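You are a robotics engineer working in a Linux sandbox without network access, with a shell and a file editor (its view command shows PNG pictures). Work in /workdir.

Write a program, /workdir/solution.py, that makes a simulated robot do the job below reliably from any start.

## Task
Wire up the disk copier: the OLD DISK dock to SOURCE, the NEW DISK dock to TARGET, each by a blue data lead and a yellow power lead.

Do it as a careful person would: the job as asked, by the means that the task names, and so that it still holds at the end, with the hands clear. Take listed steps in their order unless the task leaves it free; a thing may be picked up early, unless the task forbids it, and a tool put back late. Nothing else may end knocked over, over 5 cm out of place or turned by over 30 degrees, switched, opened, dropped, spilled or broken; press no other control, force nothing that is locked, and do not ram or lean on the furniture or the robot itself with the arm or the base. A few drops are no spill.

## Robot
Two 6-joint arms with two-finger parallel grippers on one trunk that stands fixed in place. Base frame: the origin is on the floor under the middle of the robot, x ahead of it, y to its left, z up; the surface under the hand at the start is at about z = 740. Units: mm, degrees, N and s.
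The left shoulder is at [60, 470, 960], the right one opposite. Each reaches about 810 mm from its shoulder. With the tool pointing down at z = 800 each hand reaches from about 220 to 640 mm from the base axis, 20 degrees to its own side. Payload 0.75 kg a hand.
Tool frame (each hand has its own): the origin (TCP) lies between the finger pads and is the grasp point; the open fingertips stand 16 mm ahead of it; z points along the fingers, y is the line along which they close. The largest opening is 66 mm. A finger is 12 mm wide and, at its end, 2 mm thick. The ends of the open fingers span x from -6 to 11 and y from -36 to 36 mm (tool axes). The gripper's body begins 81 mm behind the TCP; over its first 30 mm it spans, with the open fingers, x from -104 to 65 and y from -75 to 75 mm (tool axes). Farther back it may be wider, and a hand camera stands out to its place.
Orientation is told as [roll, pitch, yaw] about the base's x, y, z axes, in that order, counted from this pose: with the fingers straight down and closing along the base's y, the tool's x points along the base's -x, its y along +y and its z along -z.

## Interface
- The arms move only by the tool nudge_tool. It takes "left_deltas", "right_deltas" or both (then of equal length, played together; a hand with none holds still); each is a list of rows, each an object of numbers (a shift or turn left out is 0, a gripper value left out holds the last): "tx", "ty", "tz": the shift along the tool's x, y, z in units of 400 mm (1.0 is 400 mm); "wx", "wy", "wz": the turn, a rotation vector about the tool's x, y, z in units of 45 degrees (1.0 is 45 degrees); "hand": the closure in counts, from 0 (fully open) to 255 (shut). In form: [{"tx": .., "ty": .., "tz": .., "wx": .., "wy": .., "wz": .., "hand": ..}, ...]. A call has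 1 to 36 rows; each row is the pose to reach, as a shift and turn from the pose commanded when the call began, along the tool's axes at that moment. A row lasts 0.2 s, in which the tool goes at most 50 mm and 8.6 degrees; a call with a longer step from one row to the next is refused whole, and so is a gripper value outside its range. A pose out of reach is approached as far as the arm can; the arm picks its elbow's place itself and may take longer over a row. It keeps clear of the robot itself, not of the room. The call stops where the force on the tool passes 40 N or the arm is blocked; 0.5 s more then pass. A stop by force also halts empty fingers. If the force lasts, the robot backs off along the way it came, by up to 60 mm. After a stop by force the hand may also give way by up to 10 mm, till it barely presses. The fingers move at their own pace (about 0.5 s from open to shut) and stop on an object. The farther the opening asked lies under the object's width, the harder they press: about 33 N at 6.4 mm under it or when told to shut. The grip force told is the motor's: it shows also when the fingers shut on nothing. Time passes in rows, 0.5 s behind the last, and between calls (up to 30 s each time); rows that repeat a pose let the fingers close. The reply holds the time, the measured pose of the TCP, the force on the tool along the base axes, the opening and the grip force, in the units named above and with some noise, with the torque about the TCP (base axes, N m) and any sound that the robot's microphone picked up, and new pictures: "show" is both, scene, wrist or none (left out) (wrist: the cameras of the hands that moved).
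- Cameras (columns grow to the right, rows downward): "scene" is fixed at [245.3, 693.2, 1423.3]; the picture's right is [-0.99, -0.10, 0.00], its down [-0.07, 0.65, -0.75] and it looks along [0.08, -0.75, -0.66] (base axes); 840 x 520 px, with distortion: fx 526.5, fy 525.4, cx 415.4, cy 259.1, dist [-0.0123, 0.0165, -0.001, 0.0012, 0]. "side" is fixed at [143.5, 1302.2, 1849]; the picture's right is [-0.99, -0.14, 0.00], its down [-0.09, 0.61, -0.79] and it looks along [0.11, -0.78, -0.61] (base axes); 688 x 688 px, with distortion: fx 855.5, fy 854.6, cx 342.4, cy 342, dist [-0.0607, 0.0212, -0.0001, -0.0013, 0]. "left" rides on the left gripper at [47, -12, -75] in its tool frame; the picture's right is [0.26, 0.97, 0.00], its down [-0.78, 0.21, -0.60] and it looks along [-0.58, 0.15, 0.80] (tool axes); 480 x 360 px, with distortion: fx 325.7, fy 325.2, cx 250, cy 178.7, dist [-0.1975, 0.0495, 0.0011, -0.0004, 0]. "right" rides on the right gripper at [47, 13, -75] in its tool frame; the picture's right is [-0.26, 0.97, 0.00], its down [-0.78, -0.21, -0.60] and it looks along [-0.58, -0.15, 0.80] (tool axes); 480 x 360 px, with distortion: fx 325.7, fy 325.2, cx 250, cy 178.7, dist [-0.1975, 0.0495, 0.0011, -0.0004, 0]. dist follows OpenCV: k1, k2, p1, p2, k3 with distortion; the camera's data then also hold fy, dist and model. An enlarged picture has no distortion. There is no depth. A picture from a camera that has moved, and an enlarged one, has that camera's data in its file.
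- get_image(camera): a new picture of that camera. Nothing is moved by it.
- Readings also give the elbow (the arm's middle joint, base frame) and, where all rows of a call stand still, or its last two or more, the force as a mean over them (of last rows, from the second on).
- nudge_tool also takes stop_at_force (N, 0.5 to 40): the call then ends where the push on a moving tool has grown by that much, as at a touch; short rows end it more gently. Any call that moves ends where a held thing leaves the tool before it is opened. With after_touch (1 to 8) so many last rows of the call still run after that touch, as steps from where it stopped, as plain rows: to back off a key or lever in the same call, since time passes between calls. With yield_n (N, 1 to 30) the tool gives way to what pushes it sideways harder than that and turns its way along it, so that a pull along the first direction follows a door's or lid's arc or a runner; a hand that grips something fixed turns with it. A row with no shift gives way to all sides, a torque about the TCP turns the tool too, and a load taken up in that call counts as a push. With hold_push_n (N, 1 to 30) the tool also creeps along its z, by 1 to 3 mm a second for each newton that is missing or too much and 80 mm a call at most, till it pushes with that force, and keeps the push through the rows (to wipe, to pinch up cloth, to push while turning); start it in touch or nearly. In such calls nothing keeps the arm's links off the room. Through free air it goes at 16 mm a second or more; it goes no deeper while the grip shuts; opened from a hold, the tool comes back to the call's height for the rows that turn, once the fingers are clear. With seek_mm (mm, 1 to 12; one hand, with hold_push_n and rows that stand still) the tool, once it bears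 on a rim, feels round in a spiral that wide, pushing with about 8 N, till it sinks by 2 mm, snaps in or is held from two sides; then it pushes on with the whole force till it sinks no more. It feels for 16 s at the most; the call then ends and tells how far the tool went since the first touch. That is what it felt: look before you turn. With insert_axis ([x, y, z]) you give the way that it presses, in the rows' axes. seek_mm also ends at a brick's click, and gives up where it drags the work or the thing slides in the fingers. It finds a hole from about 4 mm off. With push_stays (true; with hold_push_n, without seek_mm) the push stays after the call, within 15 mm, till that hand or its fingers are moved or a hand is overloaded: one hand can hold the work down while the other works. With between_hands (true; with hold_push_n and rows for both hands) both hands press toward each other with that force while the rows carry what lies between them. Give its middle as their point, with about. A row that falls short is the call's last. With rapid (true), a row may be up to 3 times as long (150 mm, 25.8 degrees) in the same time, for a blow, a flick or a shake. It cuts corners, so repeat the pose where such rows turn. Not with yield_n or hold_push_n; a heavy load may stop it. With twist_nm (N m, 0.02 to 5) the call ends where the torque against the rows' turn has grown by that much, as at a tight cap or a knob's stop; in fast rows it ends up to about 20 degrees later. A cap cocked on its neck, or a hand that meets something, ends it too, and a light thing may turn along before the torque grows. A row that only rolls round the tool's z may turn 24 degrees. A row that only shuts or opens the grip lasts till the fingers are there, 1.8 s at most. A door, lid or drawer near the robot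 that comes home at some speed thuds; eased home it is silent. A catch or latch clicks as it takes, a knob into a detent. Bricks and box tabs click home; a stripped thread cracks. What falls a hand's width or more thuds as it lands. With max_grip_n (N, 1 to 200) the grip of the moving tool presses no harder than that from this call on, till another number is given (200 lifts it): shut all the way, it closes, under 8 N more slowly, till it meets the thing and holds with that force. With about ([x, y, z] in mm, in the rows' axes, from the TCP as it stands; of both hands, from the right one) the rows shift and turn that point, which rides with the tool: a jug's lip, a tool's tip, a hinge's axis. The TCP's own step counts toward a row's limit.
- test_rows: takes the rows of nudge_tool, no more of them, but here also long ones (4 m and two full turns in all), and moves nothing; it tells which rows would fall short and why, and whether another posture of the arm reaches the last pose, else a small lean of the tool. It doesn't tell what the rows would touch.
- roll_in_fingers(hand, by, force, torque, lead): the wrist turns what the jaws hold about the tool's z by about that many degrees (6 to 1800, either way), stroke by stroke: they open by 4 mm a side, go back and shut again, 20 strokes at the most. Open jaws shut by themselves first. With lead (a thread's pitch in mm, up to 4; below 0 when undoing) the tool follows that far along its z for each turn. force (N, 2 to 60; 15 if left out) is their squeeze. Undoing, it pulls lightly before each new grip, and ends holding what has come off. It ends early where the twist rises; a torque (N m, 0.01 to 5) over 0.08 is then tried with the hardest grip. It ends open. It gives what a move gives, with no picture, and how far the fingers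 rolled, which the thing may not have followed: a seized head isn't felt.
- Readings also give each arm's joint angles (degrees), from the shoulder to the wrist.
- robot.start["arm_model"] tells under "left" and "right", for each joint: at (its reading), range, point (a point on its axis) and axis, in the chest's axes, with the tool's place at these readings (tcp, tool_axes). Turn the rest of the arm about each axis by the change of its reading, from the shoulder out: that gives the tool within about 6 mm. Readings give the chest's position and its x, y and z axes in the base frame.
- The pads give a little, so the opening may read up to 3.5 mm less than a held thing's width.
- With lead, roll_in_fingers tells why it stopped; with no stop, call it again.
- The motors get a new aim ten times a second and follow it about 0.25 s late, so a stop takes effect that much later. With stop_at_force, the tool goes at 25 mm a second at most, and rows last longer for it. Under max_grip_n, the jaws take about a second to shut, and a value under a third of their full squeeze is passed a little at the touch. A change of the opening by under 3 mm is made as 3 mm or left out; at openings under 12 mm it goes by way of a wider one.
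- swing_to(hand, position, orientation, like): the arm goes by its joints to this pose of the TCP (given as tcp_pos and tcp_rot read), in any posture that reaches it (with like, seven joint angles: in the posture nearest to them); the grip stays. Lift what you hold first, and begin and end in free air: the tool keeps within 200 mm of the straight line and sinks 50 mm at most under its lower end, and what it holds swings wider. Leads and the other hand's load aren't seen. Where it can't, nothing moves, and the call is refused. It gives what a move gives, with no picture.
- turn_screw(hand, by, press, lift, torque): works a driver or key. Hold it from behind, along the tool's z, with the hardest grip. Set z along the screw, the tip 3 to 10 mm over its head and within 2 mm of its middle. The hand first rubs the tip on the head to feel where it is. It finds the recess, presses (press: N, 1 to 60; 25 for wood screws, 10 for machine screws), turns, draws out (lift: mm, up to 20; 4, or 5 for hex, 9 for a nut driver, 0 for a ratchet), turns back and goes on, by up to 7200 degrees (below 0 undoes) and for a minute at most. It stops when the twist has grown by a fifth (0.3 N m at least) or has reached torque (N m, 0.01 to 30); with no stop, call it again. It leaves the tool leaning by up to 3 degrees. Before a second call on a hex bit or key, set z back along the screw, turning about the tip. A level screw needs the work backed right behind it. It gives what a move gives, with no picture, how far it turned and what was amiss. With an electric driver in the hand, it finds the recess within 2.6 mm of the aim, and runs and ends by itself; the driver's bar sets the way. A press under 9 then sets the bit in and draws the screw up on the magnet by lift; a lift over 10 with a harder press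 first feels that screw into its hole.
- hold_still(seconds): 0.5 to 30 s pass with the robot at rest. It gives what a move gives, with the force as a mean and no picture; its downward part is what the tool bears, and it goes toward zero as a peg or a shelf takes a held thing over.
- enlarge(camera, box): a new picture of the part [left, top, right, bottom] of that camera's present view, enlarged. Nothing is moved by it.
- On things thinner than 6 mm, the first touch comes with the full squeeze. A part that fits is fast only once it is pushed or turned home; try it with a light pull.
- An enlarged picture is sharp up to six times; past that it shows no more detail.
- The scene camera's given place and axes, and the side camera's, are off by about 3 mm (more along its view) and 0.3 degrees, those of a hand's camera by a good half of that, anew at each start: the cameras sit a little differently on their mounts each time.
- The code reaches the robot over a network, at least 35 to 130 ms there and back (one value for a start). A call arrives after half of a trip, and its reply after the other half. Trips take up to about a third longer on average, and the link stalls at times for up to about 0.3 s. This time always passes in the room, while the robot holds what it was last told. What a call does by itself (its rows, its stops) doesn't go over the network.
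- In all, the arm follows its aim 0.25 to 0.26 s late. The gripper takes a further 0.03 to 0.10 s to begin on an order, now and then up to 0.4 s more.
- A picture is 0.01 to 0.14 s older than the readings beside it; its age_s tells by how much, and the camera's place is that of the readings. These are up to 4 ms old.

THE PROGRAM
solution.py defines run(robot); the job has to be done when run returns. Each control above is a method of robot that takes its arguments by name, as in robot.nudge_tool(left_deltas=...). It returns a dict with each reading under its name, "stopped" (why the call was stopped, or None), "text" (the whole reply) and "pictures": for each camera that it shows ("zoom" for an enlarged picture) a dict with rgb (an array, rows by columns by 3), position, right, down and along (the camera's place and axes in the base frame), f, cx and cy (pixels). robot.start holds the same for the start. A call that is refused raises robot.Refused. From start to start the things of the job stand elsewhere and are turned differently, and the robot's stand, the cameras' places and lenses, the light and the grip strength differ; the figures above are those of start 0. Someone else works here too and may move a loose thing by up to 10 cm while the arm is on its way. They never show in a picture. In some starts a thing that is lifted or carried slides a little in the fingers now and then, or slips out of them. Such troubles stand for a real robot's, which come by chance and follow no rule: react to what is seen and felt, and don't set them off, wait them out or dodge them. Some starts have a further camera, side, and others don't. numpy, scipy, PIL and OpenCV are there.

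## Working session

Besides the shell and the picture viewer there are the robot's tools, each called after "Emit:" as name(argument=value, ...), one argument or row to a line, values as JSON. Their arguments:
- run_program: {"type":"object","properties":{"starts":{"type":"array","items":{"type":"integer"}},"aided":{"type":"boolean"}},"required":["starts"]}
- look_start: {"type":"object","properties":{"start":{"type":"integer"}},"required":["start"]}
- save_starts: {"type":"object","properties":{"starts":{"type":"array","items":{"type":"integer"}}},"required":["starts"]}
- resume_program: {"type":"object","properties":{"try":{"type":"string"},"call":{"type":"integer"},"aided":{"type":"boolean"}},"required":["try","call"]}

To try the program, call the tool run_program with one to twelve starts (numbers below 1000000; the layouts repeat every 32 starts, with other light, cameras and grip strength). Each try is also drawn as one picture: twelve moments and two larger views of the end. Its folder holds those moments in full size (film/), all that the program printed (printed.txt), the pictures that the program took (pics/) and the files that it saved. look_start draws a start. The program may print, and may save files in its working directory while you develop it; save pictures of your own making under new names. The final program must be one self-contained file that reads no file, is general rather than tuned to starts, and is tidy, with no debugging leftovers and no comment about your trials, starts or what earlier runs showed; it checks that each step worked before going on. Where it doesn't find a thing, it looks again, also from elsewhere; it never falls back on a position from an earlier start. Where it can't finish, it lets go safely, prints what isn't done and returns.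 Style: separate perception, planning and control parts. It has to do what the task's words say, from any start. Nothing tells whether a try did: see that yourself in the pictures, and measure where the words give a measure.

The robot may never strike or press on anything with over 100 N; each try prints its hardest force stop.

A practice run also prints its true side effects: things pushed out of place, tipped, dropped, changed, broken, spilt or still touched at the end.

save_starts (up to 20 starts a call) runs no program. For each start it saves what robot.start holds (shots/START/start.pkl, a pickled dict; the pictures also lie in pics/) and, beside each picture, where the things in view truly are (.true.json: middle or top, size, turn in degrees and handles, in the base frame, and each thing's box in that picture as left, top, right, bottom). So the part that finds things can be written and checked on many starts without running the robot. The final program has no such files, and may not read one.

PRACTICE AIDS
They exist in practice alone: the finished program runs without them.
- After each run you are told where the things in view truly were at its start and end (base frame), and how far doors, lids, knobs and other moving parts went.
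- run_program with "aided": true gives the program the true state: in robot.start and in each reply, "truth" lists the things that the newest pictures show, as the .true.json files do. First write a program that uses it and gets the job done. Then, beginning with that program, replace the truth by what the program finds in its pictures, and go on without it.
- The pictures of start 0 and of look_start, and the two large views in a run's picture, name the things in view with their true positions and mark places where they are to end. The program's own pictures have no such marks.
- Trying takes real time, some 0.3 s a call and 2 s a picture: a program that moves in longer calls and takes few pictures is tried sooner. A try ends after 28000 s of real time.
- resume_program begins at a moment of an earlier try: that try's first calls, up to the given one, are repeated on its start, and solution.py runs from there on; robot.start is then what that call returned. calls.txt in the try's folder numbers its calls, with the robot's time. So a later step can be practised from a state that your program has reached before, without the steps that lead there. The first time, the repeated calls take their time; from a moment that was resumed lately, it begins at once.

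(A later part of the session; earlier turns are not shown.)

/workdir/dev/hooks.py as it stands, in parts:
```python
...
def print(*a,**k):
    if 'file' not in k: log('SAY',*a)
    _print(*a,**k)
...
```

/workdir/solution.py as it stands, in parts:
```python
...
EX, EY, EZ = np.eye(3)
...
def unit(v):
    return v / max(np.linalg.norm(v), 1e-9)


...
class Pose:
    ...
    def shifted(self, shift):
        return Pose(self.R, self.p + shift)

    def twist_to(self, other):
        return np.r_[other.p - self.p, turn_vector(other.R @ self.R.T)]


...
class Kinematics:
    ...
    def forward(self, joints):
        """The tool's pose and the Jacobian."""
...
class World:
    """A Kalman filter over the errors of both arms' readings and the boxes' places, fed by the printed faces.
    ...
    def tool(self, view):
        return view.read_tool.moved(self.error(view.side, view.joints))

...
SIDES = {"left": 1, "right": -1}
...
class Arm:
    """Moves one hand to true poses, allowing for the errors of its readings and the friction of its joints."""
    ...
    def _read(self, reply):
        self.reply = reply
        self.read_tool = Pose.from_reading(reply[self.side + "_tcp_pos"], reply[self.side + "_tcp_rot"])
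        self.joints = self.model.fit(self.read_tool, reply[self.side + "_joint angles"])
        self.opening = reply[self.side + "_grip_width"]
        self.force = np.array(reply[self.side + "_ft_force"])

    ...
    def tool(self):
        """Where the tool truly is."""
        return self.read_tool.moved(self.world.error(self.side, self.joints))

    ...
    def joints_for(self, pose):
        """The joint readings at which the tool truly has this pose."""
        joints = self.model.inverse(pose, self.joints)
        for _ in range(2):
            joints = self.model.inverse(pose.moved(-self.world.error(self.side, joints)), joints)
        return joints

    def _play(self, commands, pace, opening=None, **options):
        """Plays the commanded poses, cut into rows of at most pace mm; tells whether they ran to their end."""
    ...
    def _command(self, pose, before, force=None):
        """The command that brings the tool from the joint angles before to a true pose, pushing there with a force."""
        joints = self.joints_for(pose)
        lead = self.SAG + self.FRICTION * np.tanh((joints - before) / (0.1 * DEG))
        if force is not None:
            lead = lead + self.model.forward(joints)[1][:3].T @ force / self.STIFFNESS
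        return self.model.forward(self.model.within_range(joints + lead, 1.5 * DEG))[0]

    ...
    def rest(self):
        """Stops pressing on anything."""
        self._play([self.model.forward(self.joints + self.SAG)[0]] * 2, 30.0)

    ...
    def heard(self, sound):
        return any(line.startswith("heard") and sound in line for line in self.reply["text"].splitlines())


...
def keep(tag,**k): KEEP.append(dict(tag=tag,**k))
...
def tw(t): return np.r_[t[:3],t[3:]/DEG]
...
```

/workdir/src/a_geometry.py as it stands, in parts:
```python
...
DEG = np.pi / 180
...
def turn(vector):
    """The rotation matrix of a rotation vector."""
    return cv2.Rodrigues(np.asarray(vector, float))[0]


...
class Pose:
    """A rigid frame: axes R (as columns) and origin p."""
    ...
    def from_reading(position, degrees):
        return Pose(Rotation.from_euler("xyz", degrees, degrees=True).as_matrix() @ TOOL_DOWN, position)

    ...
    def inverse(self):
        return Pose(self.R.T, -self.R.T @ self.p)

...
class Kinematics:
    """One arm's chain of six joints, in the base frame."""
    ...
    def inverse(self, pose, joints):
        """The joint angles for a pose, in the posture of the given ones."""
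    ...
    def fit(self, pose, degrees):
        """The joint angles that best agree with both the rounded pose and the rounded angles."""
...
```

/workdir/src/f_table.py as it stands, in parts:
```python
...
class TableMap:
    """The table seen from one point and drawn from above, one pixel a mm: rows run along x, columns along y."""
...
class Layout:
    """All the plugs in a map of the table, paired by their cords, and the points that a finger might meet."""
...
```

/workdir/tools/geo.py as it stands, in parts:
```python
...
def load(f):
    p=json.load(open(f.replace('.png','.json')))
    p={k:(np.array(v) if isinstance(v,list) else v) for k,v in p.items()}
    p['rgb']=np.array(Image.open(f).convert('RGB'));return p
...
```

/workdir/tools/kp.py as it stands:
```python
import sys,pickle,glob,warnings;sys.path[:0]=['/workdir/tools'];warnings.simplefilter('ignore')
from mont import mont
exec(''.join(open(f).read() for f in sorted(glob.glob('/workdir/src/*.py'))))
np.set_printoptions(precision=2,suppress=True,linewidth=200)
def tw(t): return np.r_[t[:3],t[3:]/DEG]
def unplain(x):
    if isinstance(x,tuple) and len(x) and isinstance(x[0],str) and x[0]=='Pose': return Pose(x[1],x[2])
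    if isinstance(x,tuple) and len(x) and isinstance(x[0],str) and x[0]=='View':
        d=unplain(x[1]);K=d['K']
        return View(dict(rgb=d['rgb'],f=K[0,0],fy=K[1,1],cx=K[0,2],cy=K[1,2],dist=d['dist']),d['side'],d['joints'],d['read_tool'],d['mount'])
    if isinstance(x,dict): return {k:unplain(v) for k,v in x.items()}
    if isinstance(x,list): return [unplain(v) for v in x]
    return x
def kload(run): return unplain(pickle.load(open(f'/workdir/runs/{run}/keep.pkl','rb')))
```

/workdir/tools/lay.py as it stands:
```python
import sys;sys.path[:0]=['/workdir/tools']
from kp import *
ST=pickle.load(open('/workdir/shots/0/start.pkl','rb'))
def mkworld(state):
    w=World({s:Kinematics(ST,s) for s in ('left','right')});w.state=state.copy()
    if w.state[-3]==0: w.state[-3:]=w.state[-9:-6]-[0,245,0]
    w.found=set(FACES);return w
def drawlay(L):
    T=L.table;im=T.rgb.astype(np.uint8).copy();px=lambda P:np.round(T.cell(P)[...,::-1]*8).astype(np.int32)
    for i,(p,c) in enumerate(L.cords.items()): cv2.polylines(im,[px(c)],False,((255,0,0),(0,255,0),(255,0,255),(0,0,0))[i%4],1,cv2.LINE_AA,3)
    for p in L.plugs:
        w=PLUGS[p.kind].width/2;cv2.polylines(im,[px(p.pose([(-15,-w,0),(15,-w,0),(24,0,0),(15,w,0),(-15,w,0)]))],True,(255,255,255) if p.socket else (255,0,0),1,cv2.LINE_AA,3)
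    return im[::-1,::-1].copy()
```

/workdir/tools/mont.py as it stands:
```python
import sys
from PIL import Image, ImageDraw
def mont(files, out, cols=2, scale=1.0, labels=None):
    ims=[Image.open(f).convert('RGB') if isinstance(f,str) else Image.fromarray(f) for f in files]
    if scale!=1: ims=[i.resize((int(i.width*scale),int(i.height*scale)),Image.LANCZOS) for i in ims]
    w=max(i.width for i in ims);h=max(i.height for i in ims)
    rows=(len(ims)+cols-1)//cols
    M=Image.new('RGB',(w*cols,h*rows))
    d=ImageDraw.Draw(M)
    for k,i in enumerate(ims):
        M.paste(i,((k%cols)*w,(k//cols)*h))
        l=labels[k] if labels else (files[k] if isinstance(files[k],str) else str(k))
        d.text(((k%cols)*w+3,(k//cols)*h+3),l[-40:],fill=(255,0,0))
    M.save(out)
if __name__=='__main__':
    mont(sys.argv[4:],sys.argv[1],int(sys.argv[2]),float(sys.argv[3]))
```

```bash
cd /workdir; grep -v -E 'obs|rehearsed' runs/013_start1/log.txt | cut -c1-260
```

```text
3 discover right new dock [ 507.82 -255.83  740.  ]
5 discover right copier [513.61 -12.72 740.  ]
16 discover left old dock [512.92 246.14 740.  ]
18 discover left copier [508.17 -12.47 740.  ]
34 MAP left {'data': ([30, 71, 206], [(13, 352), (17, 356)]), 'power': ([254, 288, 337], [(102, 348)])} 0 [('d', 353, 9, 25, 1.3), ('d', 433, -54, 5, 1.3), ('d', 401, -102, 20, 1.29), ('d', 446, -176, 5, 1.27), ('p', 401, 198, -35, 1.29), ('p', 432, -243, -15,
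34 STEP (np.float64(1.29), 'data', array([354.,   9., 745.]), 'left', 'OLD DISK', array([ 2.57,  0.  , 13.46]), np.float64(25.0), 34.0)
37   loose 1.0 [ 2.58  1.75 -0.38] [ 0.58 -0.5  -0.42]
40   grip 14.8 33.3 [-3.8  6.6  3.8]
42   held 0.85 [ 2.13 -0.23 15.62] [-0.  21.5  0. ]
44   held 0.84 [ 2.17 -0.23 15.47] [-0.1 21.5 -0.1]
47   held 0.84 [ 2.12 -0.21 15.52] [-0.1 21.2 -0.1]
52   held 0.84 [ 2.19 -0.24 15.38] [-0.1 21.3 -0.1]
58   ! ['heard: snap']
58   PUSH left OLD DISK data True [[1.8, -0.2, 0.0], (4, (2.8), 8), (9, (3.3), 12), (14, (4.8), 15), (18, (6.2), 14), (22, (9.2), 18)] end [ 9.22 -0.38 -0.24] [-18.1  -0.7  -5. ]
64   gap 1.0 data -0.32
72 MAP left {'data': ([28, 63, 187], [(14, 392), (15, 356)]), 'power': ([249, 277, 279], [(97, 348)])} 2 [('d', 433, -53, 0, 1.29), ('d', 446, -176, 5, 1.28), ('d', 401, -75, -70, 1.16), ('p', 466, 300, -30, 1.24), ('p', 432, -243, -15, 1.23), ('p', 402, -362,
72 STEP (np.float64(0.63), 'data', array([402., -76., 745.]), 'left', 'SOURCE', array([ 2.59,  0.  , 13.07]), np.float64(20.0), 28.0)
75   loose 0.63 [-1.47  6.54  4.06] [-0.63 -0.24 -9.66]
79   grip 17.6 33.0 [-5.9  7.3  2.6]
80 SAY Trying again: the fingers didn't shut on the plug
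91 MAP left {'data': ([29, 95, 183], [(13, 388), (16, 356)]), 'power': ([255, 278, 286], [(103, 348)])} 0 [('d', 435, -50, 5, 1.29), ('d', 446, -176, 5, 1.28), ('d', 400, -71, -90, 1.14), ('p', 466, 300, -30, 1.24), ('p', 433, -244, -15, 1.23), ('p', 402, -362
91 STEP (np.float64(0.54), 'data', array([401., -72., 745.]), 'left', 'SOURCE', array([ 2.57,  0.  , 13.46]), np.float64(25.0), 34.0)
94   loose 0.86 [-0.43  3.03  4.06] [26.91  2.93  3.07]
98   grip 17.4 32.6 [-4.5  6.2  1.9]
100   held 0.39 None None
100 SAY Trying again: the plug sits askew in the fingers
116 MAP left {'data': ([28, 96, 180], [(14, 384), (14, 356)]), 'power': ([268, 280, 301], [(113, 348)])} 1 [('d', 446, -176, 5, 1.28), ('d', 434, -47, 0, 1.26), ('d', 402, -64, -90, 1.13), ('p', 465, 301, -30, 1.25), ('p', 433, -244, -20, 1.24), ('p', 402, -36
116 STEP (np.float64(1.25), 'data', array([403., -65., 745.]), 'left', 'SOURCE', array([ 2.59,  0.  , 13.07]), np.float64(20.0), 34.0)
119   loose 0.86 [-0.4   1.84  3.64] [23.29  3.69  4.11]
123   grip 16.9 33.8 [-5.1  6.7  1.5]
125   held 0.49 None None
125 SAY Trying again: the plug sits askew in the fingers
140 MAP left {'data': ([28, 99, 179], [(12, 388), (15, 356)]), 'power': ([260, 278, 289], [(106, 348)])} 1 [('d', 447, -175, 5, 1.28), ('d', 431, -43, 5, 1.22), ('d', 403, -64, -90, 1.12), ('p', 433, -243, -15, 1.24), ('p', 466, 300, -30, 1.24), ('p', 402, -36
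140 STEP (np.float64(1.11), 'data', array([404., -65., 745.]), 'left', 'SOURCE', array([ 2.57,  0.  , 13.46]), np.float64(25.0), 34.0)
143   loose 0.86 [-0.86  2.79  4.04] [26.56  4.33  4.51]
146   grip 17.2 33.5 [-2.7  4.5  1.7]
148   held 0.53 None None
148 SAY Trying again: the plug sits askew in the fingers
164 MAP left {'data': ([27, 83, 195], [(12, 388), (16, 356)]), 'power': ([266, 275, 301], [(116, 348)])} 1 [('d', 446, -176, 5, 1.28), ('d', 430, -39, 5, 1.24), ('d', 405, -68, -80, 1.21), ('p', 466, 300, -30, 1.24), ('p', 433, -244, -15, 1.23), ('p', 402, -36
164 STEP (np.float64(0.32), 'data', array([406., -69., 745.]), 'left', 'SOURCE', array([ 2.57,  0.  , 13.46]), np.float64(25.0), 34.0)
167   loose 0.92 [-1.67  6.76  3.83] [24.63  1.97 -3.63]
170   grip 17.2 32.8 [-1.   1.3  1.8]
172   held 0.53 None None
172 SAY Trying again: the plug sits askew in the fingers
188 MAP left {'data': ([28, 87, 202], [(13, 388), (15, 356)]), 'power': ([262, 277, 297], [(111, 348)])} 0 [('d', 406, -70, -80, 1.29), ('d', 447, -177, 5, 1.27), ('d', 430, -37, 5, 1.27), ('p', 466, 300, -30, 1.24), ('p', 433, -245, -15, 1.23), ('p', 402, -36
188 STEP (np.float64(0.54), 'data', array([407., -71., 745.]), 'left', 'SOURCE', array([ 2.59,  0.  , 13.07]), np.float64(20.0), 34.0)
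191   loose 0.84 [-1.76  6.86  5.28] [ 5.86  8.23 -1.05]
193 SAY Trying again: something is in the fingers' way
204 MAP left {'data': ([30, 89, 204], [(14, 388), (16, 356)]), 'power': ([254, 275, 288], [(102, 348)])} 1 [('d', 406, -70, -80, 1.29), ('d', 430, -38, 5, 1.28), ('d', 446, -176, 5, 1.27), ('p', 432, -243, -15, 1.23), ('p', 465, 301, -30, 1.23), ('p', 402, -36
204 STEP (np.float64(0.77), 'data', array([407., -71., 745.]), 'left', 'SOURCE', array([ 2.71,  0.  , 14.09]), np.float64(35.0), 34.0)
207   loose 0.88 [-0.89  4.26  2.33] [11.56  1.54 -1.63]
211   grip 16.6 33.3 [-4.   6.1  1.5]
213   held 0.59 [ 1.75  0.24 14.94] [-0.2 31.9  0.2]
215   held 0.65 [ 1.46  0.25 15.29] [-0.1 30.   0.9]
218   held 0.63 [ 1.21  0.32 15.78] [-0.  28.8  1.2]
222   held 0.65 [ 1.57  0.21 15.18] [-0.2 30.5  1.1]
228   ! ['stopped in row 3 (left hand): the arm was blocked; the commanded pose is now the measured one']
229   ! ['stopped in row 9 (left hand): the arm was blocked; the commanded pose is now the measured one']
230   ! ['stopped in row 9 (left hand): the arm was blocked; the commanded pose is now the measured one']
231   ! ['stopped in row 9 (left hand): the arm was blocked; the commanded pose is now the measured one']
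231   PUSH left SOURCE data False [[2.3, -1.0, -0.1], (4, (4.1), 7), (9, (5.6), 13), (14, (5.8), 17), (18, (6.0), 19), (22, (5.7), 2), (26, (5.9), 3), (30, (5.9), 3), (33, (5.7), 2)] end [5.72 0.33 0.01] [-2.2  4.6 -0.1]
238   held 0.84 [ 3.06 -0.08 13.7 ] [ 0.2 34.3  0.7]
241   PUSH left SOURCE data False [[1.2, -1.4, 2.5], (4, (1.4), 10), (9, (1.6), 16)] end [ 1.58 -2.09  2.36] [-15.5   6.7   2. ]
246   held 0.84 [ 3.33 -0.22 13.11] [ 0.7 34.9  0.4]
248   PUSH left SOURCE data False [[1.0, -2.4, 2.1], (4, (0.9), 8)] end [ 0.95 -2.58  1.97] [-8.1  2.6  1.9]
253   held 0.85 [ 3.38 -0.23 13.02] [ 1.1 34.9  0.2]
259   ! ['stopped in row 3 (left hand): the arm was blocked; the commanded pose is now the measured one']
260   ! ['stopped in row 9 (left hand): the arm was blocked; the commanded pose is now the measured one']
261   ! ['stopped in row 9 (left hand): the arm was blocked; the commanded pose is now the measured one']
262   ! ['stopped in row 9 (left hand): the arm was blocked; the commanded pose is now the measured one']
262   PUSH left SOURCE data False [[1.5, 0.3, 0.5], (4, (2.0), 7), (9, (3.1), 10), (14, (4.7), 19), (18, (5.8), 20), (22, (5.5), 2), (26, (5.6), 3), (30, (5.6), 3), (33, (5.7), 2)] end [5.67 0.46 0.51] [-2.2  3.6 -0.2]
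271   held 0.82 [ 3.27 -0.22 13.3 ] [ 1.1 37.6 -0.2]
277   ! ['stopped in row 3 (left hand): the arm was blocked; the commanded pose is now the measured one']
278   ! ['stopped in row 9 (left hand): the arm was blocked; the commanded pose is now the measured one']
279   ! ['stopped in row 9 (left hand): the arm was blocked; the commanded pose is now the measured one']
280   ! ['stopped in row 9 (left hand): the arm was blocked; the commanded pose is now the measured one']
280   PUSH left SOURCE data False [[1.7, 1.3, -0.8], (4, (2.0), 8), (9, (3.2), 9), (14, (4.0), 15), (18, (5.7), 18), (22, (6.0), 2), (26, (6.0), 1), (30, (6.5), 1), (33, (6.9), 0)] end [ 6.93  0.27 -0.69] [-0.2  3.7 -0.5]
289   held 0.82 [ 3.24 -0.2  13.37] [ 1.  37.6 -0.3]
295   ! ['stopped in row 3 (left hand): the arm was blocked; the commanded pose is now the measured one']
296   ! ['stopped in row 9 (left hand): the arm was blocked; the commanded pose is now the measured one']
297   ! ['stopped in row 9 (left hand): the arm was blocked; the commanded pose is now the measured one']
298   ! ['heard: snap', 'stopped in row 9 (left hand): the arm was blocked; the commanded pose is now the measured one']
298   PUSH left SOURCE data True [[1.9, -0.1, 0.7], (4, (3.4), 6), (9, (4.3), 10), (14, (5.7), 14), (18, (6.0), 20), (22, (7.2), 0), (26, (7.7), 1), (30, (8.0), 1), (33, (9.2), 2)] end [9.19 0.5  0.41] [-1.8  3.5 -0.9]
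304   gap 1.0 data -0.3
312 MAP left {'data': ([39, 216, 219], [(17, 408), (16, 352)]), 'power': ([261, 291, 294], [(105, 352)])} 2 [('d', 428, -33, 5, 1.3), ('d', 448, -173, 5, 1.28), ('p', 433, -240, -15, 1.24), ('p', 467, 300, -30, 1.23), ('p', 403, -358, -20, 1.14), ('p', 403, 19
312 STEP (np.float64(2.3), 'data', array([429., -34., 745.]), 'right', 'TARGET', array([ 2.57,  0.  , 13.46]), np.float64(25.0), 34.0)
316   loose 1.0 [-0.25  1.52 -0.5 ] [-0.85 -0.94  1.84]
319   grip 14.8 32.8 [-1.  -2.8  1.8]
321   held 0.84 [ 3.21  0.53 13.65] [-0.1 25.7 -0.4]
323   held 0.94 [ 3.34  0.58 13.35] [-0.1 25.8 -0.4]
326   held 0.85 [ 3.25  0.56 13.51] [-0.1 25.6 -0.4]
332   held 0.85 [ 3.26  0.58 13.52] [-0.1 25.6 -0.4]
338   ! ['heard: snap', 'stopped in row 3 (right hand): the arm was blocked; the commanded pose is now the measured one']
338   PUSH right TARGET data True [[1.4, 1.0, 0.7], (4, (1.6), 10), (9, (3.9), 13), (14, (4.7), 14), (18, (6.9), 19), (22, (9.2), -1)] end [ 9.23 -0.04  0.49] [0.9 1.3 0.9]
344   gap 1.0 data -0.67
353 MAP left {'data': ([36, 210, 222], [(15, 404), (16, 368)]), 'power': ([258, 286, 293], [(102, 348)])} 2 [('d', 447, -174, 0, 1.28), ('p', 432, -242, -15, 1.24), ('p', 467, 299, -30, 1.24), ('p', 402, -360, -20, 1.14), ('p', 402, 196, -35, 1.05)]
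353 STEP (np.float64(0.0), 'data', array([ 448., -174.,  745.]), 'right', 'NEW DISK', array([ 2.57,  0.  , 13.46]), np.float64(25.0), 34.0)
357   loose 1.0 [-0.12  1.83 -0.36] [-0.18 -0.71 -0.15]
360   grip 14.8 32.9 [-3.9 -2.7  1.1]
362   held 0.93 [ 2.68  0.55 12.84] [ 0.1 25.6  0.1]
364   held 0.91 [ 2.77  0.6  12.58] [ 0.2 25.9  0.1]
367   held 0.92 [ 2.75  0.61 12.58] [ 0.1 25.7  0.1]
373   held 0.83 [ 2.7   0.59 12.75] [ 0.2 25.5  0. ]
379   ! ['heard: snap']
379   PUSH right NEW DISK data True [[2.1, 0.7, 0.5], (4, (2.4), 8), (9, (3.7), 10), (14, (5.3), 11), (18, (5.6), 20), (22, (8.8), 17)] end [ 8.75 -0.08  0.17] [-16.9  -0.1  -3.9]
385   gap 1.0 data -0.32
394 MAP left {'data': ([63, 215, 248], [(15, 408), (42, 412)]), 'power': ([255, 291, 1383], [(100, 348)])} 35 [('p', 431, -244, -20, 1.24), ('p', 466, 299, -30, 1.24), ('p', 400, -360, -15, 1.13), ('p', 402, 196, -30, 1.04)]
394 STEP None
402 MAP left {'data': ([68, 214, 254], [(14, 404), (54, 412)]), 'power': ([163, 272, 1192], [(44, 348)])} 218 [('p', 466, 299, -30, 1.28), ('p', 431, -247, -20, 1.16), ('p', 402, 195, -35, 1.08)]
402 STEP None
411 MAP right {'data': ([42, 216, 226], [(26, 424), (16, 424)]), 'power': ([83, 225, 12268], [(44, 356)])} 267 [('p', 433, -242, -15, 1.29), ('p', 402, -359, -20, 1.24)]
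411 STEP None
419 MAP right {'data': ([49, 214, 235], [(35, 404), (14, 408)]), 'power': ([90, 225, 12069], [(55, 356)])} 179 [('p', 431, -242, -15, 1.28), ('p', 402, -359, -15, 1.26)]
419 STEP None
428 MAP left {'data': ([64, 215, 249], [(15, 404), (49, 412)]), 'power': ([163, 276, 1182], [(40, 352)])} 199 [('p', 467, 298, -30, 1.28), ('p', 431, -245, -20, 1.16), ('p', 403, 196, -30, 1.08)]
428 STEP None
436 MAP left {'data': ([35, 215, 220], [(15, 424), (20, 424)]), 'power': ([258, 274, 510], [(105, 352)])} 47 [('p', 433, -244, -20, 1.24), ('p', 465, 299, -30, 1.16), ('p', 402, -361, -20, 1.12), ('p', 404, 197, -30, 1.05)]
436 STEP None
437 SAY Not done: power lead between OLD DISK and SOURCE; power lead between TARGET and NEW DISK
```

```bash
cd /workdir; cat > tools/maps.py <<'EOF'
import sys;sys.path[:0]=['/workdir/tools']
from lay import *
from PIL import Image
run=sys.argv[1];idx=[int(a) for a in sys.argv[2:]]
M=[k for k in kload(run) if k['tag']=='map'];ims=[]
for i in idx:
    m=M[i];w=mkworld(m['state']);L=Layout(TableMap(m['views'],m['cams']),w)
    print(i,m['n'],L.choices);ims.append(drawlay(L))
Image.fromarray(np.vstack(ims)).save('/workdir/v.png')
EOF
python3 tools/maps.py 013_start1 0 2
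```

```text
0 34 {'data': ([30, 71, 206], [(13, 352), (17, 356)]), 'power': ([254, 288, 337], [(102, 348)])}
2 91 {'data': ([29, 71, 183], [(13, 388), (16, 356)]), 'power': ([255, 278, 286], [(103, 348)])}
```

View /workdir/v.png

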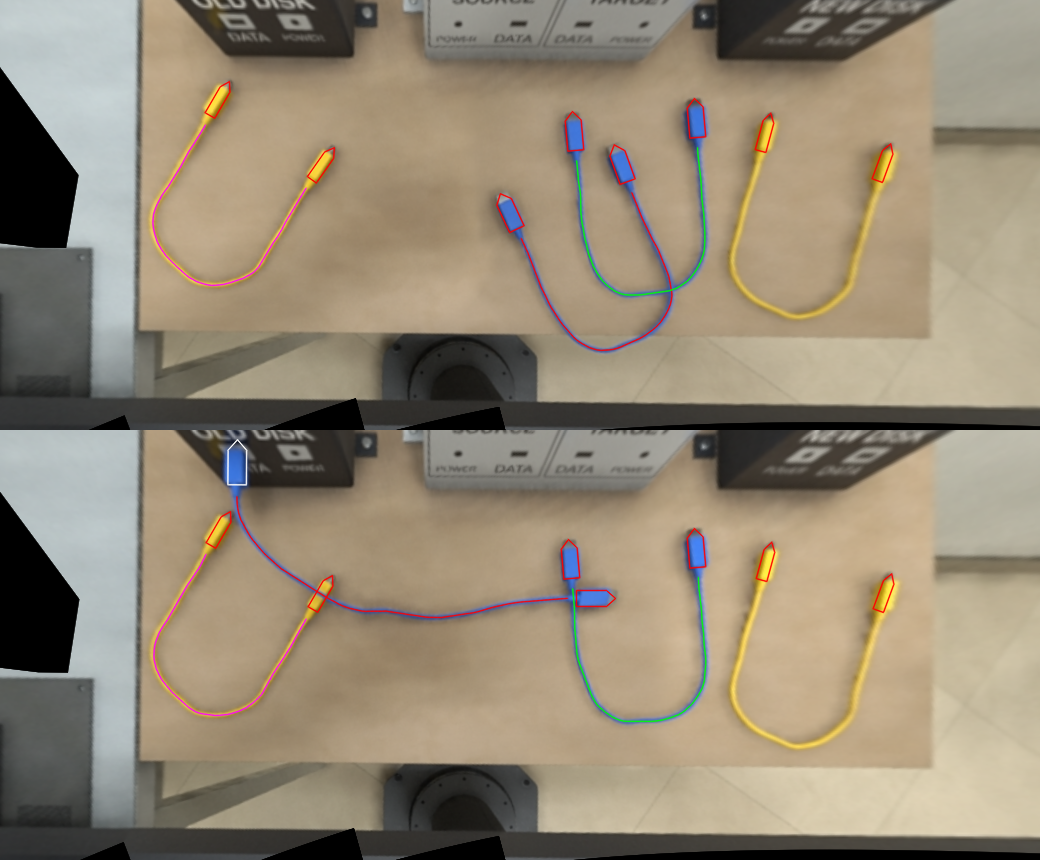

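```bash
cd /workdir; cat > tools/block.py <<'EOF'
import sys;sys.path[:0]=['/workdir/tools']
from kp import *
for run in sys.argv[1:]:
  calls=pickle.load(open(f'/workdir/runs/{run}/calls.pkl','rb'))
  st=calls[0][2]
  K={s:Kinematics(st,s) for s in ('left','right')}
  rd=lambda o,s:Pose.from_reading(o[s+'_tcp_pos'],o[s+'_tcp_rot'])
  cmd={s:rd(st,s) for s in K}
  for i,(n,k,o) in enumerate(calls):
    if n=='swing_to': cmd[k['hand']]=Pose.from_reading(k['position'],k['orientation'])
    if n!='nudge_tool': continue
    for s in K:
        if s+'_deltas' in k:
            rows=k[s+'_deltas'];row=len(rows)
            if o['stopped']: row=int(o['stopped'].split('row ')[1].split()[0])
            r=rows[row-1]
            cmd[s]=cmd[s]@Pose(turn(np.array([r['wx'],r['wy'],r['wz']])*45*DEG),np.array([r['tx'],r['ty'],r['tz']])*400)
            q=K[s].fit(rd(o,s),o[s+'_joint angles'])
            qc=K[s].inverse(cmd[s],q);d=np.linalg.norm(rd(o,s).p-cmd[s].p)
            if d>52 or (o['stopped'] and row<8): print(run[-2:],i,s[0],row,len(rows),'dq',((qc-q)/DEG).round(1),'d',round(d),'F',np.round(o[s+'_ft_force'][0]),'B' if o['stopped'] else '')
            if o['stopped']: cmd[s]=rd(o,s)
EOF
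python3 tools/block.py 013_start1 013_start7 | cut -c1-120 | head -60
```

```text
t1 226 l 3 3 dq [-5.2 -0.3 -0.5 -2.1 -0.8  0.7] d 60 F -17.0 
t1 227 l 3 3 dq [-6.6 -0.4 -0.6 -2.6 -1.   0.7] d 77 F -19.0 
t1 228 l 3 3 dq [-8.  -0.2 -1.1 -2.9 -1.1  0.5] d 93 F -2.0 B
t1 229 l 9 9 dq [-9.4 -0.3 -1.4 -3.3 -1.   0.4] d 110 F -3.0 B
t1 230 l 9 10 dq [-10.8  -0.   -2.4  -3.5  -0.3   0.1] d 126 F -3.0 B
t1 231 l 9 11 dq [-10.7  -0.1  -2.3  -3.2  -0.   -0. ] d 125 F -2.0 B
t1 257 l 3 3 dq [-5.2 -0.1 -0.2 -1.8 -0.3  0.3] d 59 F -19.0 
t1 258 l 3 3 dq [-6.6 -0.  -0.7 -2.2 -0.1  0.1] d 76 F -20.0 
t1 259 l 3 3 dq [-8.   0.1 -1.2 -2.8 -0.4  0.3] d 93 F -2.0 B
t1 260 l 9 9 dq [-9.4 -0.  -1.3 -3.2 -0.5  0.2] d 109 F -3.0 B
t1 261 l 9 10 dq [-10.8  -0.   -1.7  -3.5  -0.3  -0.2] d 125 F -3.0 B
t1 262 l 9 11 dq [-10.7  -0.1  -1.7  -3.1   0.1  -0.2] d 123 F -2.0 B
t1 266 l 3 3 dq [ 6.2 -0.7  1.1  2.   0.2 -0.2] d 70 F 21.0 
t1 275 l 3 3 dq [-5.2 -0.  -0.5 -2.   0.1  0.4] d 60 F -15.0 
t1 276 l 3 3 dq [-6.4 -0.1 -0.7 -2.5  0.4  0.2] d 75 F -18.0 
t1 277 l 3 3 dq [-7.9  0.1 -1.4 -2.7  0.4 -0. ] d 92 F -2.0 B
t1 278 l 9 9 dq [-9.4  0.1 -1.7 -3.   0.4 -0.1] d 108 F -1.0 B
t1 279 l 9 10 dq [-10.8  -0.   -2.   -3.1   0.5  -0. ] d 124 F -1.0 B
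t1 280 l 9 11 dq [-10.6  -0.3  -1.5  -3.1   0.4  -0.1] d 122 F -0.0 B
t1 284 l 3 3 dq [ 6.2 -0.6  0.9  2.   0.4  0.1] d 70 F 21.0 
t1 293 l 3 3 dq [-5.1  0.2 -0.7 -1.7 -0.   0.1] d 59 F -14.0 
t1 294 l 3 3 dq [-6.6  0.2 -1.1 -2.1 -0.1 -0. ] d 76 F -20.0 
t1 295 l 3 3 dq [-7.8  0.3 -1.6 -2.7  0.3  0.3] d 90 F -0.0 B
t1 296 l 9 9 dq [-9.3  0.3 -1.9 -3.1  0.2  0.3] d 107 F -1.0 B
t1 297 l 9 10 dq [-10.7   0.3  -2.4  -3.3   0.3  -0.3] d 123 F -1.0 B
t1 298 l 9 11 dq [-10.5  -0.   -1.9  -3.1   0.5  -0. ] d 121 F -2.0 B
t1 336 r 3 3 dq [-4.9  0.  -0.9 -2.1 -0.8  0.4] d 57 F -14.0 
t1 337 r 3 3 dq [-6.2 -0.3 -0.8 -2.5 -1.   0.6] d 72 F -19.0 
t1 338 r 3 3 dq [-7.7 -0.4 -0.7 -3.  -1.3  0.4] d 89 F 1.0 B
t7 63 l 2 2 dq [-4.9 -0.5 -0.8 -2.3 -1.   0.5] d 53 F -18.0 
t7 64 l 2 2 dq [-5.9 -0.7 -0.9 -3.  -1.2  0.9] d 65 F -20.0 
t7 65 l 2 2 dq [-7.  -0.8 -1.2 -2.7 -1.1  0.3] d 76 F -22.0 
t7 220 l 3 3 dq [-4.6 -0.4 -0.6 -1.9 -1.   0.5] d 52 F -15.0 
t7 221 l 3 3 dq [-5.7 -0.7 -0.3 -2.6 -1.2  0.8] d 66 F -18.0 
t7 222 l 3 3 dq [-7.  -0.6 -1.  -2.9 -0.9  0.3] d 81 F -22.0 
t7 263 r 2 2 dq [-5.2 -0.1 -1.8 -2.8 -0.3  0.6] d 54 F -17.0 
t7 264 r 2 2 dq [-6.2 -0.2 -2.2 -3.1 -0.4  0.7] d 64 F -25.0 
t7 300 r 3 3 dq [-5.5 -0.9  1.1 -2.6 -1.6  0.6] d 67 F -18.0 
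t7 301 r 3 3 dq [-7.  -0.7  0.4 -3.  -1.2  0.5] d 86 F -21.0 
t7 302 r 3 3 dq [-8.7 -0.7  0.1 -3.4 -1.3  0.5] d 107 F 1.0 B
t7 303 r 9 10 dq [-10.3   0.1  -2.   -3.3   0.3  -0.2] d 126 F 2.0 B
t7 304 r 9 11 dq [-10.7   0.   -2.1  -3.2   0.8  -0. ] d 130 F 3.0 B
t7 305 r 9 12 dq [-10.7  -0.3  -1.5  -3.2   0.7  -0.1] d 130 F 2.0 B
t7 308 r 3 3 dq [ 4.9 -0.8  0.7  1.5  0.2  0.4] d 58 F 18.0 
t7 325 r 3 3 dq [-5.5  0.2 -1.1 -2.   0.5 -0.2] d 67 F -11.0 
t7 326 r 3 3 dq [-7.1  0.5 -1.9 -2.4  0.7 -0.3] d 87 F -20.0 
t7 327 r 3 3 dq [-8.7  0.3 -1.9 -2.9  0.5 -0.1] d 107 F 2.0 B
t7 328 r 10 10 dq [-10.3   0.4  -2.4  -3.3   0.6  -0.3] d 126 F 2.0 B
t7 329 r 9 11 dq [-10.7   0.4  -2.7  -3.1   1.3  -0.4] d 130 F 3.0 B
t7 330 r 9 12 dq [-10.7  -0.1  -1.6  -3.4   0.8   0. ] d 130 F 2.0 B
t7 341 r 3 3 dq [-5.5  0.4 -1.1 -1.9  0.2 -0.4] d 67 F -12.0 
t7 342 r 3 3 dq [-7.1  0.6 -1.8 -2.2  0.4 -0.2] d 86 F -14.0 
t7 343 r 3 3 dq [-8.8  0.5 -2.  -2.7  0.3 -0.2] d 106 F 2.0 B
t7 344 r 9 10 dq [-10.3   0.1  -1.4  -3.1  -0.2  -0.2] d 124 F 3.0 B
t7 345 r 9 11 dq [-10.7   0.6  -2.9  -2.7   1.4  -0.5] d 130 F 2.0 B
t7 346 r 9 12 dq [-10.7   0.3  -2.2  -2.7   1.3  -0.4] d 130 F 2.0 B
t7 349 r 3 3 dq [ 5.  -0.6  0.3  1.7  0.6  0.2] d 58 F 18.0 
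t7 358 r 3 3 dq [-5.5  0.4 -1.3 -1.7  0.2 -0.3] d 67 F -17.0 
t7 359 r 3 3 dq [-7.1  0.6 -1.8 -2.2  0.4 -0.6] d 86 F -16.0 
t7 360 r 3 3 dq [-8.8  0.4 -1.7 -2.6  0.  -0.4] d 105 F 2.0 B
```

```bash
cd /workdir; grep -E 'PUSH|SAY|STEP' runs/013_start7/log.txt | sed -e 's/np.float64//g; s/array//g; s/, (\([-0-9.]*\)), /,\1,/g' | cut -c1-200; grep -c 'out of reach' runs/013*/log.txt
```

```text
38 STEP ((0.94), 'data', ([439.,  98., 745.]), 'left', 'SOURCE', ([ 2.57,  0.  , 13.46]),25.0,34.0)
65   PUSH left SOURCE data True [[1.4, -0.0, -0.0], (4,2.5,5), (9,3.3,12), (14,3.7,17), (18,5.2,18), (22,7.0,20), (26,10.2,22)] end [10.21 -0.28 -0.02] [-21.6  -2.1  -4. ]
79 STEP ((0.17), 'data', ([438., 219., 745.]), 'left', 'OLD DISK', ([ 2.57,  0.  , 13.46]),25.0,34.0)
103   PUSH left OLD DISK data True [[1.8, -0.5, 0.9], (4,3.3,8), (9,4.0,12), (14,5.7,16), (18,7.5,18), (22,9.6,25)] end [9.57 0.03 0.36] [-24.6  -0.3   0.7]
117 STEP ((0.9), 'power', ([415., 273., 746.]), 'left', 'SOURCE', ([ 2.36,  0.  , 13.  ]),25.0,29.0)
140   PUSH left SOURCE power True [[2.5, 0.0, -0.6], (4,3.5,6), (9,5.4,10), (14,6.2,13), (18,7.0,17), (22,11.3,16)] end [11.29  0.07 -0.5 ] [-16.4  -2.1  -6.3]
154 STEP ((0.24), 'power', ([385., 328., 746.]), 'left', 'OLD DISK', ([-2.62,  0.  , 15.33]),25.0,29.0)
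181   PUSH left OLD DISK power True [[2.6, 0.0, 0.8], (4,3.8,9), (9,4.3,11), (14,5.3,14), (18,7.2,16), (22,10.0,22)] end [10.05 -0.05  0.51] [-22.4   0.5  -2. ]
196 STEP ((2.3), 'data', ([429.,  52., 745.]), 'left', 'TARGET', ([ 2.57,  0.  , 13.46]),25.0,34.0)
222   PUSH left TARGET data True [[1.6, -0.9, -0.7], (4,2.8,7), (9,4.4,10), (14,5.4,15), (18,8.0,18), (22,10.4,22)] end [10.35 -0.22 -0.61] [-21.7  -0.2  -3.8]
237 STEP (0.0, 'data', ([412., -68., 745.]), 'right', 'NEW DISK', ([ 2.57,  0.  , 13.46]),25.0,34.0)
264   PUSH right NEW DISK data True [[1.5, 1.7, -0.1], (4,2.8,9), (9,4.1,12), (14,5.6,14), (18,5.7,20), (22,7.9,17), (26,10.1,25)] end [10.11 -0.33  0.02] [-24.9   0.1  -2.2]
278 STEP ((2.57), 'power', ([481., -53., 746.]), 'right', 'TARGET', ([ 2.37,  0.  , 13.36]),30.0,29.0)
305   PUSH right TARGET power False [[1.3, 0.3, 0.3], (4,2.7,10), (9,3.9,13), (14,5.1,18), (18,6.3,21), (22,6.4,-1), (26,6.3,-2), (30,6.4,-3), (33,6.5,-2)] end [6.49 0.27 0.31] [2.2 3.6 2. ]
316   PUSH right TARGET power False [[1.5, 0.1, 2.7], (4,1.5,9), (9,1.6,12)] end [1.58 0.1  2.64] [-11.5  -1.9   2.7]
330   PUSH right TARGET power False [[1.6, -0.3, 2.1], (4,1.8,7), (9,3.2,10), (14,5.0,11), (18,5.5,20), (22,5.8,-2), (26,5.8,-2), (30,5.9,-3), (33,5.9,-2)] end [5.9  0.3  0.89] [ 2.2  2.2 -0.9]
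346   PUSH right TARGET power False [[1.9, 0.1, 0.0], (4,2.8,7), (9,4.3,12), (14,5.8,12), (18,6.5,14), (22,6.5,-2), (26,7.5,-3), (30,7.6,-2), (33,7.5,-2)] end [ 7.52  0.32 -0.05] [1.9 2.6 0.4]
363   PUSH right TARGET power False [[1.6, 0.3, -0.2], (4,2.9,9), (9,4.2,10), (14,5.4,17), (18,6.3,16), (22,6.6,-2), (26,6.9,-3), (30,6.9,-3), (33,6.9,-2)] end [ 6.93  0.36 -0.26] [2.2 4.7 1.8]
379   PUSH right TARGET power False [[2.1, -1.6, 0.1], (4,2.4,7), (9,3.9,8), (14,4.7,14), (18,5.7,17), (22,6.0,-2), (26,6.3,-3), (30,6.2,-2), (33,6.2,-2)] end [ 6.19  0.27 -0.25] [1.7 2.7 0.6]
396   PUSH right TARGET power False [[2.1, 1.8, 1.2], (4,2.8,7), (9,4.1,11), (14,5.2,11), (18,5.9,20), (22,6.2,-2), (26,6.7,-2), (30,6.7,-1), (33,6.8,-1)] end [6.82 0.14 0.22] [ 1.2  2.4 -0.1]
413   PUSH right TARGET power False [[1.7, -1.6, 2.4], (4,1.9,7), (9,2.0,12), (14,5.3,11), (18,6.5,22), (22,6.6,-2), (26,6.7,-1), (30,6.7,-2), (33,6.7,-2)] end [6.67 0.47 0.68] [2.  2.2 0.1]
428   PUSH right TARGET power True [[2.9, 0.6, -0.4], (4,3.5,10), (9,5.1,13), (14,5.8,19), (18,6.8,23), (22,9.2,-3), (26,9.8,-2)] end [ 9.84  0.33 -0.49] [1.9 4.7 1.7]
442 STEP (2.48, 'power', ([ 461., -171.,  746.]), 'right', 'NEW DISK', ([ 2.36,  0.  , 13.  ]),25.0,18.0)
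461   PUSH right NEW DISK power False [[1.6, 0.9, -2.7], (4,1.7,11), (9,1.8,19)] end [ 1.78  1.07 -2.76] [-18.7  -4.9   3.9]
473   PUSH right NEW DISK power True [[2.4, 0.5, 1.1], (4,3.5,10), (9,4.8,12), (14,5.7,17), (18,6.2,19), (22,8.3,24), (26,10.5,1)] end [10.5   0.38  0.97] [-0.6 -1.   1. ]
507   PUSH left TARGET power False [[8.8, -1.5, -0.0], (14,9.2,12), (18,9.2,21), (22,9.0,0), (26,9.3,1), (30,9.4,1), (33,9.3,2)] end [ 9.29 -0.58  0.42] [-1.7  1.8 -1.7]
529 SAY All four leads are plugged in.
runs/013_start1/log.txt:0
runs/013_start3/log.txt:0
runs/013_start5/log.txt:0
runs/013_start7/log.txt:0
```

```bash
cd /workdir
cat > dev/res.py <<'EOF'
import pickle
np.set_printoptions(precision=2,suppress=True,linewidth=200)
def resume(robot,run,n):
    calls=pickle.load(open(f'/workdir/runs/{run}/calls.pkl','rb'));st=calls[0][2]
    rd=lambda o,s:Pose.from_reading(o[s+'_tcp_pos'],o[s+'_tcp_rot'])
    cmd={s:rd(st,s) for s in SIDES}
    for name,k,o in calls[:n+1]:
        if name=='swing_to': cmd[k['hand']]=Pose.from_reading(k['position'],k['orientation'])
        for s in SIDES:
            if s+'_deltas' in k:
                r=k[s+'_deltas'][-1]
                cmd[s]=rd(o,s) if o['stopped'] else cmd[s]@Pose(turn(np.array([r['wx'],r['wy'],r['wz']])*45*DEG),np.array([r['tx'],r['ty'],r['tz']])*400)
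    w=World({s:Kinematics(st,s) for s in SIDES});arms={}
    for s in SIDES:
        a=arms[s]=Arm.__new__(Arm);a.robot,a.world,a.side,a.model=robot,w,s,w.kinematics[s];a._read(robot.start);a.command=cmd[s];a.command_known=True
    return w,arms
def extra(o): return [l[:70] for l in o['text'].split('\n') if not l.startswith(('left_','right_','chest','clock','stops so','left joints allow','right joints allow'))]
EOF
cat > dev/e10.py <<'EOF'
def run(robot):
    w,A=resume(robot,'013_start7',301);a=A['right'];p0=a.read_tool
    inward=turn(EZ*3*DEG)@EX
    calls=pickle.load(open('/workdir/runs/013_start7/calls.pkl','rb'))
    o=calls[296][2];dq=a.model.inverse(a.command,a.joints)-a.joints
    J=a.model.forward(a.joints)[1];F=np.linalg.lstsq(J.T,(dq-a.SAG)*a.STIFFNESS,rcond=None)[0];print(F[:3],a.force)
    inward=unit(F[:3]*[1,0,0]+[0,0,0])
    for f in (22,26,30,33):
        base=a.read_tool
        c=lambda f:a._command(base,a.joints_for(base.shifted(-10*inward)),inward*f)
        a._play([c(17)]*2+[c(f)]*3+[c(10)],48)
        print(f,(a.read_tool.p-p0.p),a.force,extra(a.reply))
        if a.heard('snap'): break
EOF
cat src/*.py dev/res.py dev/e10.py > solution.py
```

```text
(no output)
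```

Emit:
resume_program(
  try="013_start7",
  call=301,
)

```text
start 7: the program ran to its end; ended at 381 s after 4 calls; force stops 0; side effects: target power lead a is still touched; picture: runs/014_start7/film.png
truly, at the start (base frame, mm): blue data lead middle [335.0, 169.0, 743.0]; blue data plug middle [435.0, 218.0, 745.0], turned -89.0 degrees; blue data plug middle [437.0, 98.0, 745.0], turned -89.0 degrees; blue data lead middle [314.0, 5.0, 744.0]; blue data plug middle [426.0, 50.0, 745.0], turned -98.0 degrees; blue data plug middle [410.0, -69.0, 745.0], turned -97.0 degrees; yellow power lead middle [265.0, 294.0, 743.0]; yellow power plug middle [379.0, 332.0, 745.0], turned -102.0 degrees; yellow power plug middle [356.0, 214.0, 746.0], turned -102.0 degrees; yellow power lead middle [366.0, -91.0, 743.0]; yellow power plug middle [481.0, -51.0, 745.0], turned -101.0 degrees; yellow power plug middle [458.0, -169.0, 745.0], turned -101.0 degrees
truly, at the end (base frame, mm): blue data lead middle [412.0, 245.0, 770.0]; blue data plug middle [494.0, 359.0, 792.0], turned -88.0 degrees; blue data plug middle [494.0, 118.0, 792.0], turned -91.0 degrees; blue data lead middle [345.0, -83.0, 756.0]; blue data plug middle [320.0, 76.0, 745.0], turned -24.0 degrees; blue data plug middle [494.0, -179.0, 792.0], turned -94.0 degrees; yellow power lead middle [395.0, 240.0, 769.0]; yellow power plug middle [495.0, 310.0, 793.0], turned -90.0 degrees; yellow power plug middle [495.0, 170.0, 792.0], turned -90.0 degrees; yellow power lead middle [299.0, -28.0, 752.0]; yellow power plug middle [350.0, 81.0, 779.0], turned -79.0 degrees; yellow power plug middle [429.0, -129.0, 745.0], turned -121.0 degrees; cover screw middle [370.0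, 615.0, 752.0], turned -90.0 degrees; vented base cover middle [210.0, 625.0, 747.0], turned -90.0 degrees; cover screw middle [370.0, 645.0, 752.0], turned -90.0 degrees; blue screw stand middle [370.0, 660.0, 745.0], turned -90.0 degrees
[-11.94 -45.88  -3.53] [-21.2  -1.5   1. ]
22 [-37.8  23.4   0.3] [-2.6 -7.3  0.5] []
26 [-84.2  47.5  -8.7] [-0.4 -2.8 -1.7] []
30 [-104.8   53.3  -14. ] [-3.  -7.8  0.8] ['heard: pop', 'stopped in row 6 (right hand): the arm was blocked; the commanded pose']
33 [-140.2   70.7  -15. ] [-2.2 -4.7 -0.3] []
```

```bash
cd /workdir; cat > dev/e10.py <<'EOF'
def run(robot):
    w,A=resume(robot,'013_start7',301);a=A['right'];p0=a.read_tool
    w.state=[k for k in pickle.load(open('/workdir/runs/013_start7/keep.pkl','rb')) if k['tag']=='map' and k['n']<301][-1]['state']
    inward=EX;base=a.tool
    print((a.model.inverse(a.command,a.joints)-a.joints)/DEG,a.force)
    for f in (22,26,30,33):
        base=base.shifted(inward*((a.tool.p-base.p)@inward))
        c=lambda f:a._command(base,a.joints_for(base.shifted(-10*inward)),inward*f)
        a._play([c(17)]*2+[c(f)]*3+[c(10)],48)
        print(f,(a.read_tool.p-p0.p),a.force,extra(a.reply))
        if a.heard('snap'): break
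EOF
cat src/*.py dev/res.py dev/e10.py > solution.py
```

```text
(no output)
```

Emit:
resume_program(
  try="013_start7",
  call=301,
)

```text
start 7: the program ran to its end; ended at 378 s after 4 calls; force stops 0; side effects: target power lead a is still touched; picture: runs/015_start7/film.png
truly, at the start (base frame, mm): blue data lead middle [335.0, 169.0, 743.0]; blue data plug middle [435.0, 218.0, 745.0], turned -89.0 degrees; blue data plug middle [437.0, 98.0, 745.0], turned -89.0 degrees; blue data lead middle [314.0, 5.0, 744.0]; blue data plug middle [426.0, 50.0, 745.0], turned -98.0 degrees; blue data plug middle [410.0, -69.0, 745.0], turned -97.0 degrees; yellow power lead middle [265.0, 294.0, 743.0]; yellow power plug middle [379.0, 332.0, 745.0], turned -102.0 degrees; yellow power plug middle [356.0, 214.0, 746.0], turned -102.0 degrees; yellow power lead middle [366.0, -91.0, 743.0]; yellow power plug middle [481.0, -51.0, 745.0], turned -101.0 degrees; yellow power plug middle [458.0, -169.0, 745.0], turned -101.0 degrees
truly, at the end (base frame, mm): blue data lead middle [412.0, 245.0, 770.0]; blue data plug middle [494.0, 359.0, 792.0], turned -88.0 degrees; blue data plug middle [494.0, 118.0, 792.0], turned -91.0 degrees; blue data lead middle [407.0, -58.0, 777.0]; blue data plug middle [494.0, 62.0, 792.0], turned -89.0 degrees; blue data plug middle [494.0, -180.0, 792.0], turned -91.0 degrees; yellow power lead middle [395.0, 240.0, 769.0]; yellow power plug middle [495.0, 310.0, 793.0], turned -90.0 degrees; yellow power plug middle [495.0, 170.0, 792.0], turned -90.0 degrees; yellow power lead middle [377.0, -66.0, 756.0]; yellow power plug middle [491.0, 10.0, 793.0], turned -90.0 degrees; yellow power plug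 middle [459.0, -169.0, 745.0], turned -104.0 degrees; cover screw middle [370.0, 615.0, 752.0], turned -90.0 degrees; vented base cover middle [210.0, 625.0, 747.0], turned -90.0 degrees; cover screw middle [370.0, 645.0, 752.0], turned -90.0 degrees; blue screw stand middle [370.0, 660.0, 745.0], turned -90.0 degrees
[-7.04 -0.76  0.47 -3.01 -1.17  0.49] [-21.2  -1.5   1. ]
22 [0.2 0.2 0. ] [1.6 1.6 0.9] ['stopped in row 5 (right hand): the arm was blocked; the commanded pose']
26 [0.3 0.3 0. ] [2.5 3.4 1. ] ['stopped in row 6 (right hand): the arm was blocked; the commanded pose']
30 [0.8 0.1 0.2] [ 1.3  4.1 -0.2] ['stopped in row 6 (right hand): the arm was blocked; the commanded pose']
33 [0.8 0.  0.2] [ 1.7  1.1 -1.2] ['stopped in row 6 (right hand): the arm was blocked; the commanded pose']
```

```bash
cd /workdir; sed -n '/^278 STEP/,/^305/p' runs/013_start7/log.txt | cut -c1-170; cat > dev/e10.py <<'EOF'
def run(robot):
    w,A=resume(robot,'013_start7',301);a=A['right'];p0=a.read_tool
    w.state=[k for k in pickle.load(open('/workdir/runs/013_start7/keep.pkl','rb')) if k['tag']=='map' and k['n']<301][-1]['state']
    a.rest();print(a.force)
    for f in (20,25,30,30):
        a._read(robot.nudge_tool(right_deltas=[{}]*15,hold_push_n=f,insert_axis=(a.tool.R.T@EX).tolist()))
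        print(f,tw(p0.twist_to(a.read_tool)),a.force,[l for l in a.reply['text'].split('\n') if not l.startswith(('left_','right_','chest','right joints'))])
        if a.heard('snap'): break
EOF
cat src/*.py dev/res.py dev/e10.py > solution.py
```

```text
278 STEP (np.float64(2.57), 'power', array([481., -53., 746.]), 'right', 'TARGET', array([ 2.37,  0.  , 13.36]), np.float64(30.0), 29.0)
281   loose 1.0 [ 1.69 -0.25 -0.8 ] [-1.33 -1.19 -1.35]
282   rehearsed [ 0.58  0.4  -0.24] trim [-0.58 -0.4   0.24 -0.08 -0.13 -0.21] q [ 55.  54.  66. -38.  52.  85.]
284   grip 9.8 33.1 [-6.8 -7.1  6.1]
286   held 1.0 [ 3.16 -1.88 14.85] [-0.  30.4 -0.1]
288   held 1.0 [ 3.33 -1.77 14.48] [ 0.  30.7 -0.1]
290   obs {'copier': 40, 'new dock': 26} [ 0.07 -5.77 -1.34  0.9   1.75 -2.82]
291   held 1.0 [ 3.36 -1.79 14.42] [ 0.1 30.6 -0.1]
294   rehearsed [-0.86  0.24 -0.44] trim [ 0.05  0.53  3.31  0.27 -0.62  0.07] q [ 58.  58.  49. -32.  58.  69.]
295   obs {'copier': 47, 'new dock': 22} [-0.39 -5.78 -1.42  0.96  1.79 -2.75]
296   held 0.98 [ 3.4  -1.77 14.35] [ 0.1 30.6 -0.1]
302   ! ['stopped in row 3 (right hand): the arm was blocked; the commanded pose is now the measured one']
303   ! ['stopped in row 9 (right hand): the arm was blocked; the commanded pose is now the measured one']
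304   ! ['stopped in row 9 (right hand): the arm was blocked; the commanded pose is now the measured one']
305   ! ['stopped in row 9 (right hand): the arm was blocked; the commanded pose is now the measured one']
```

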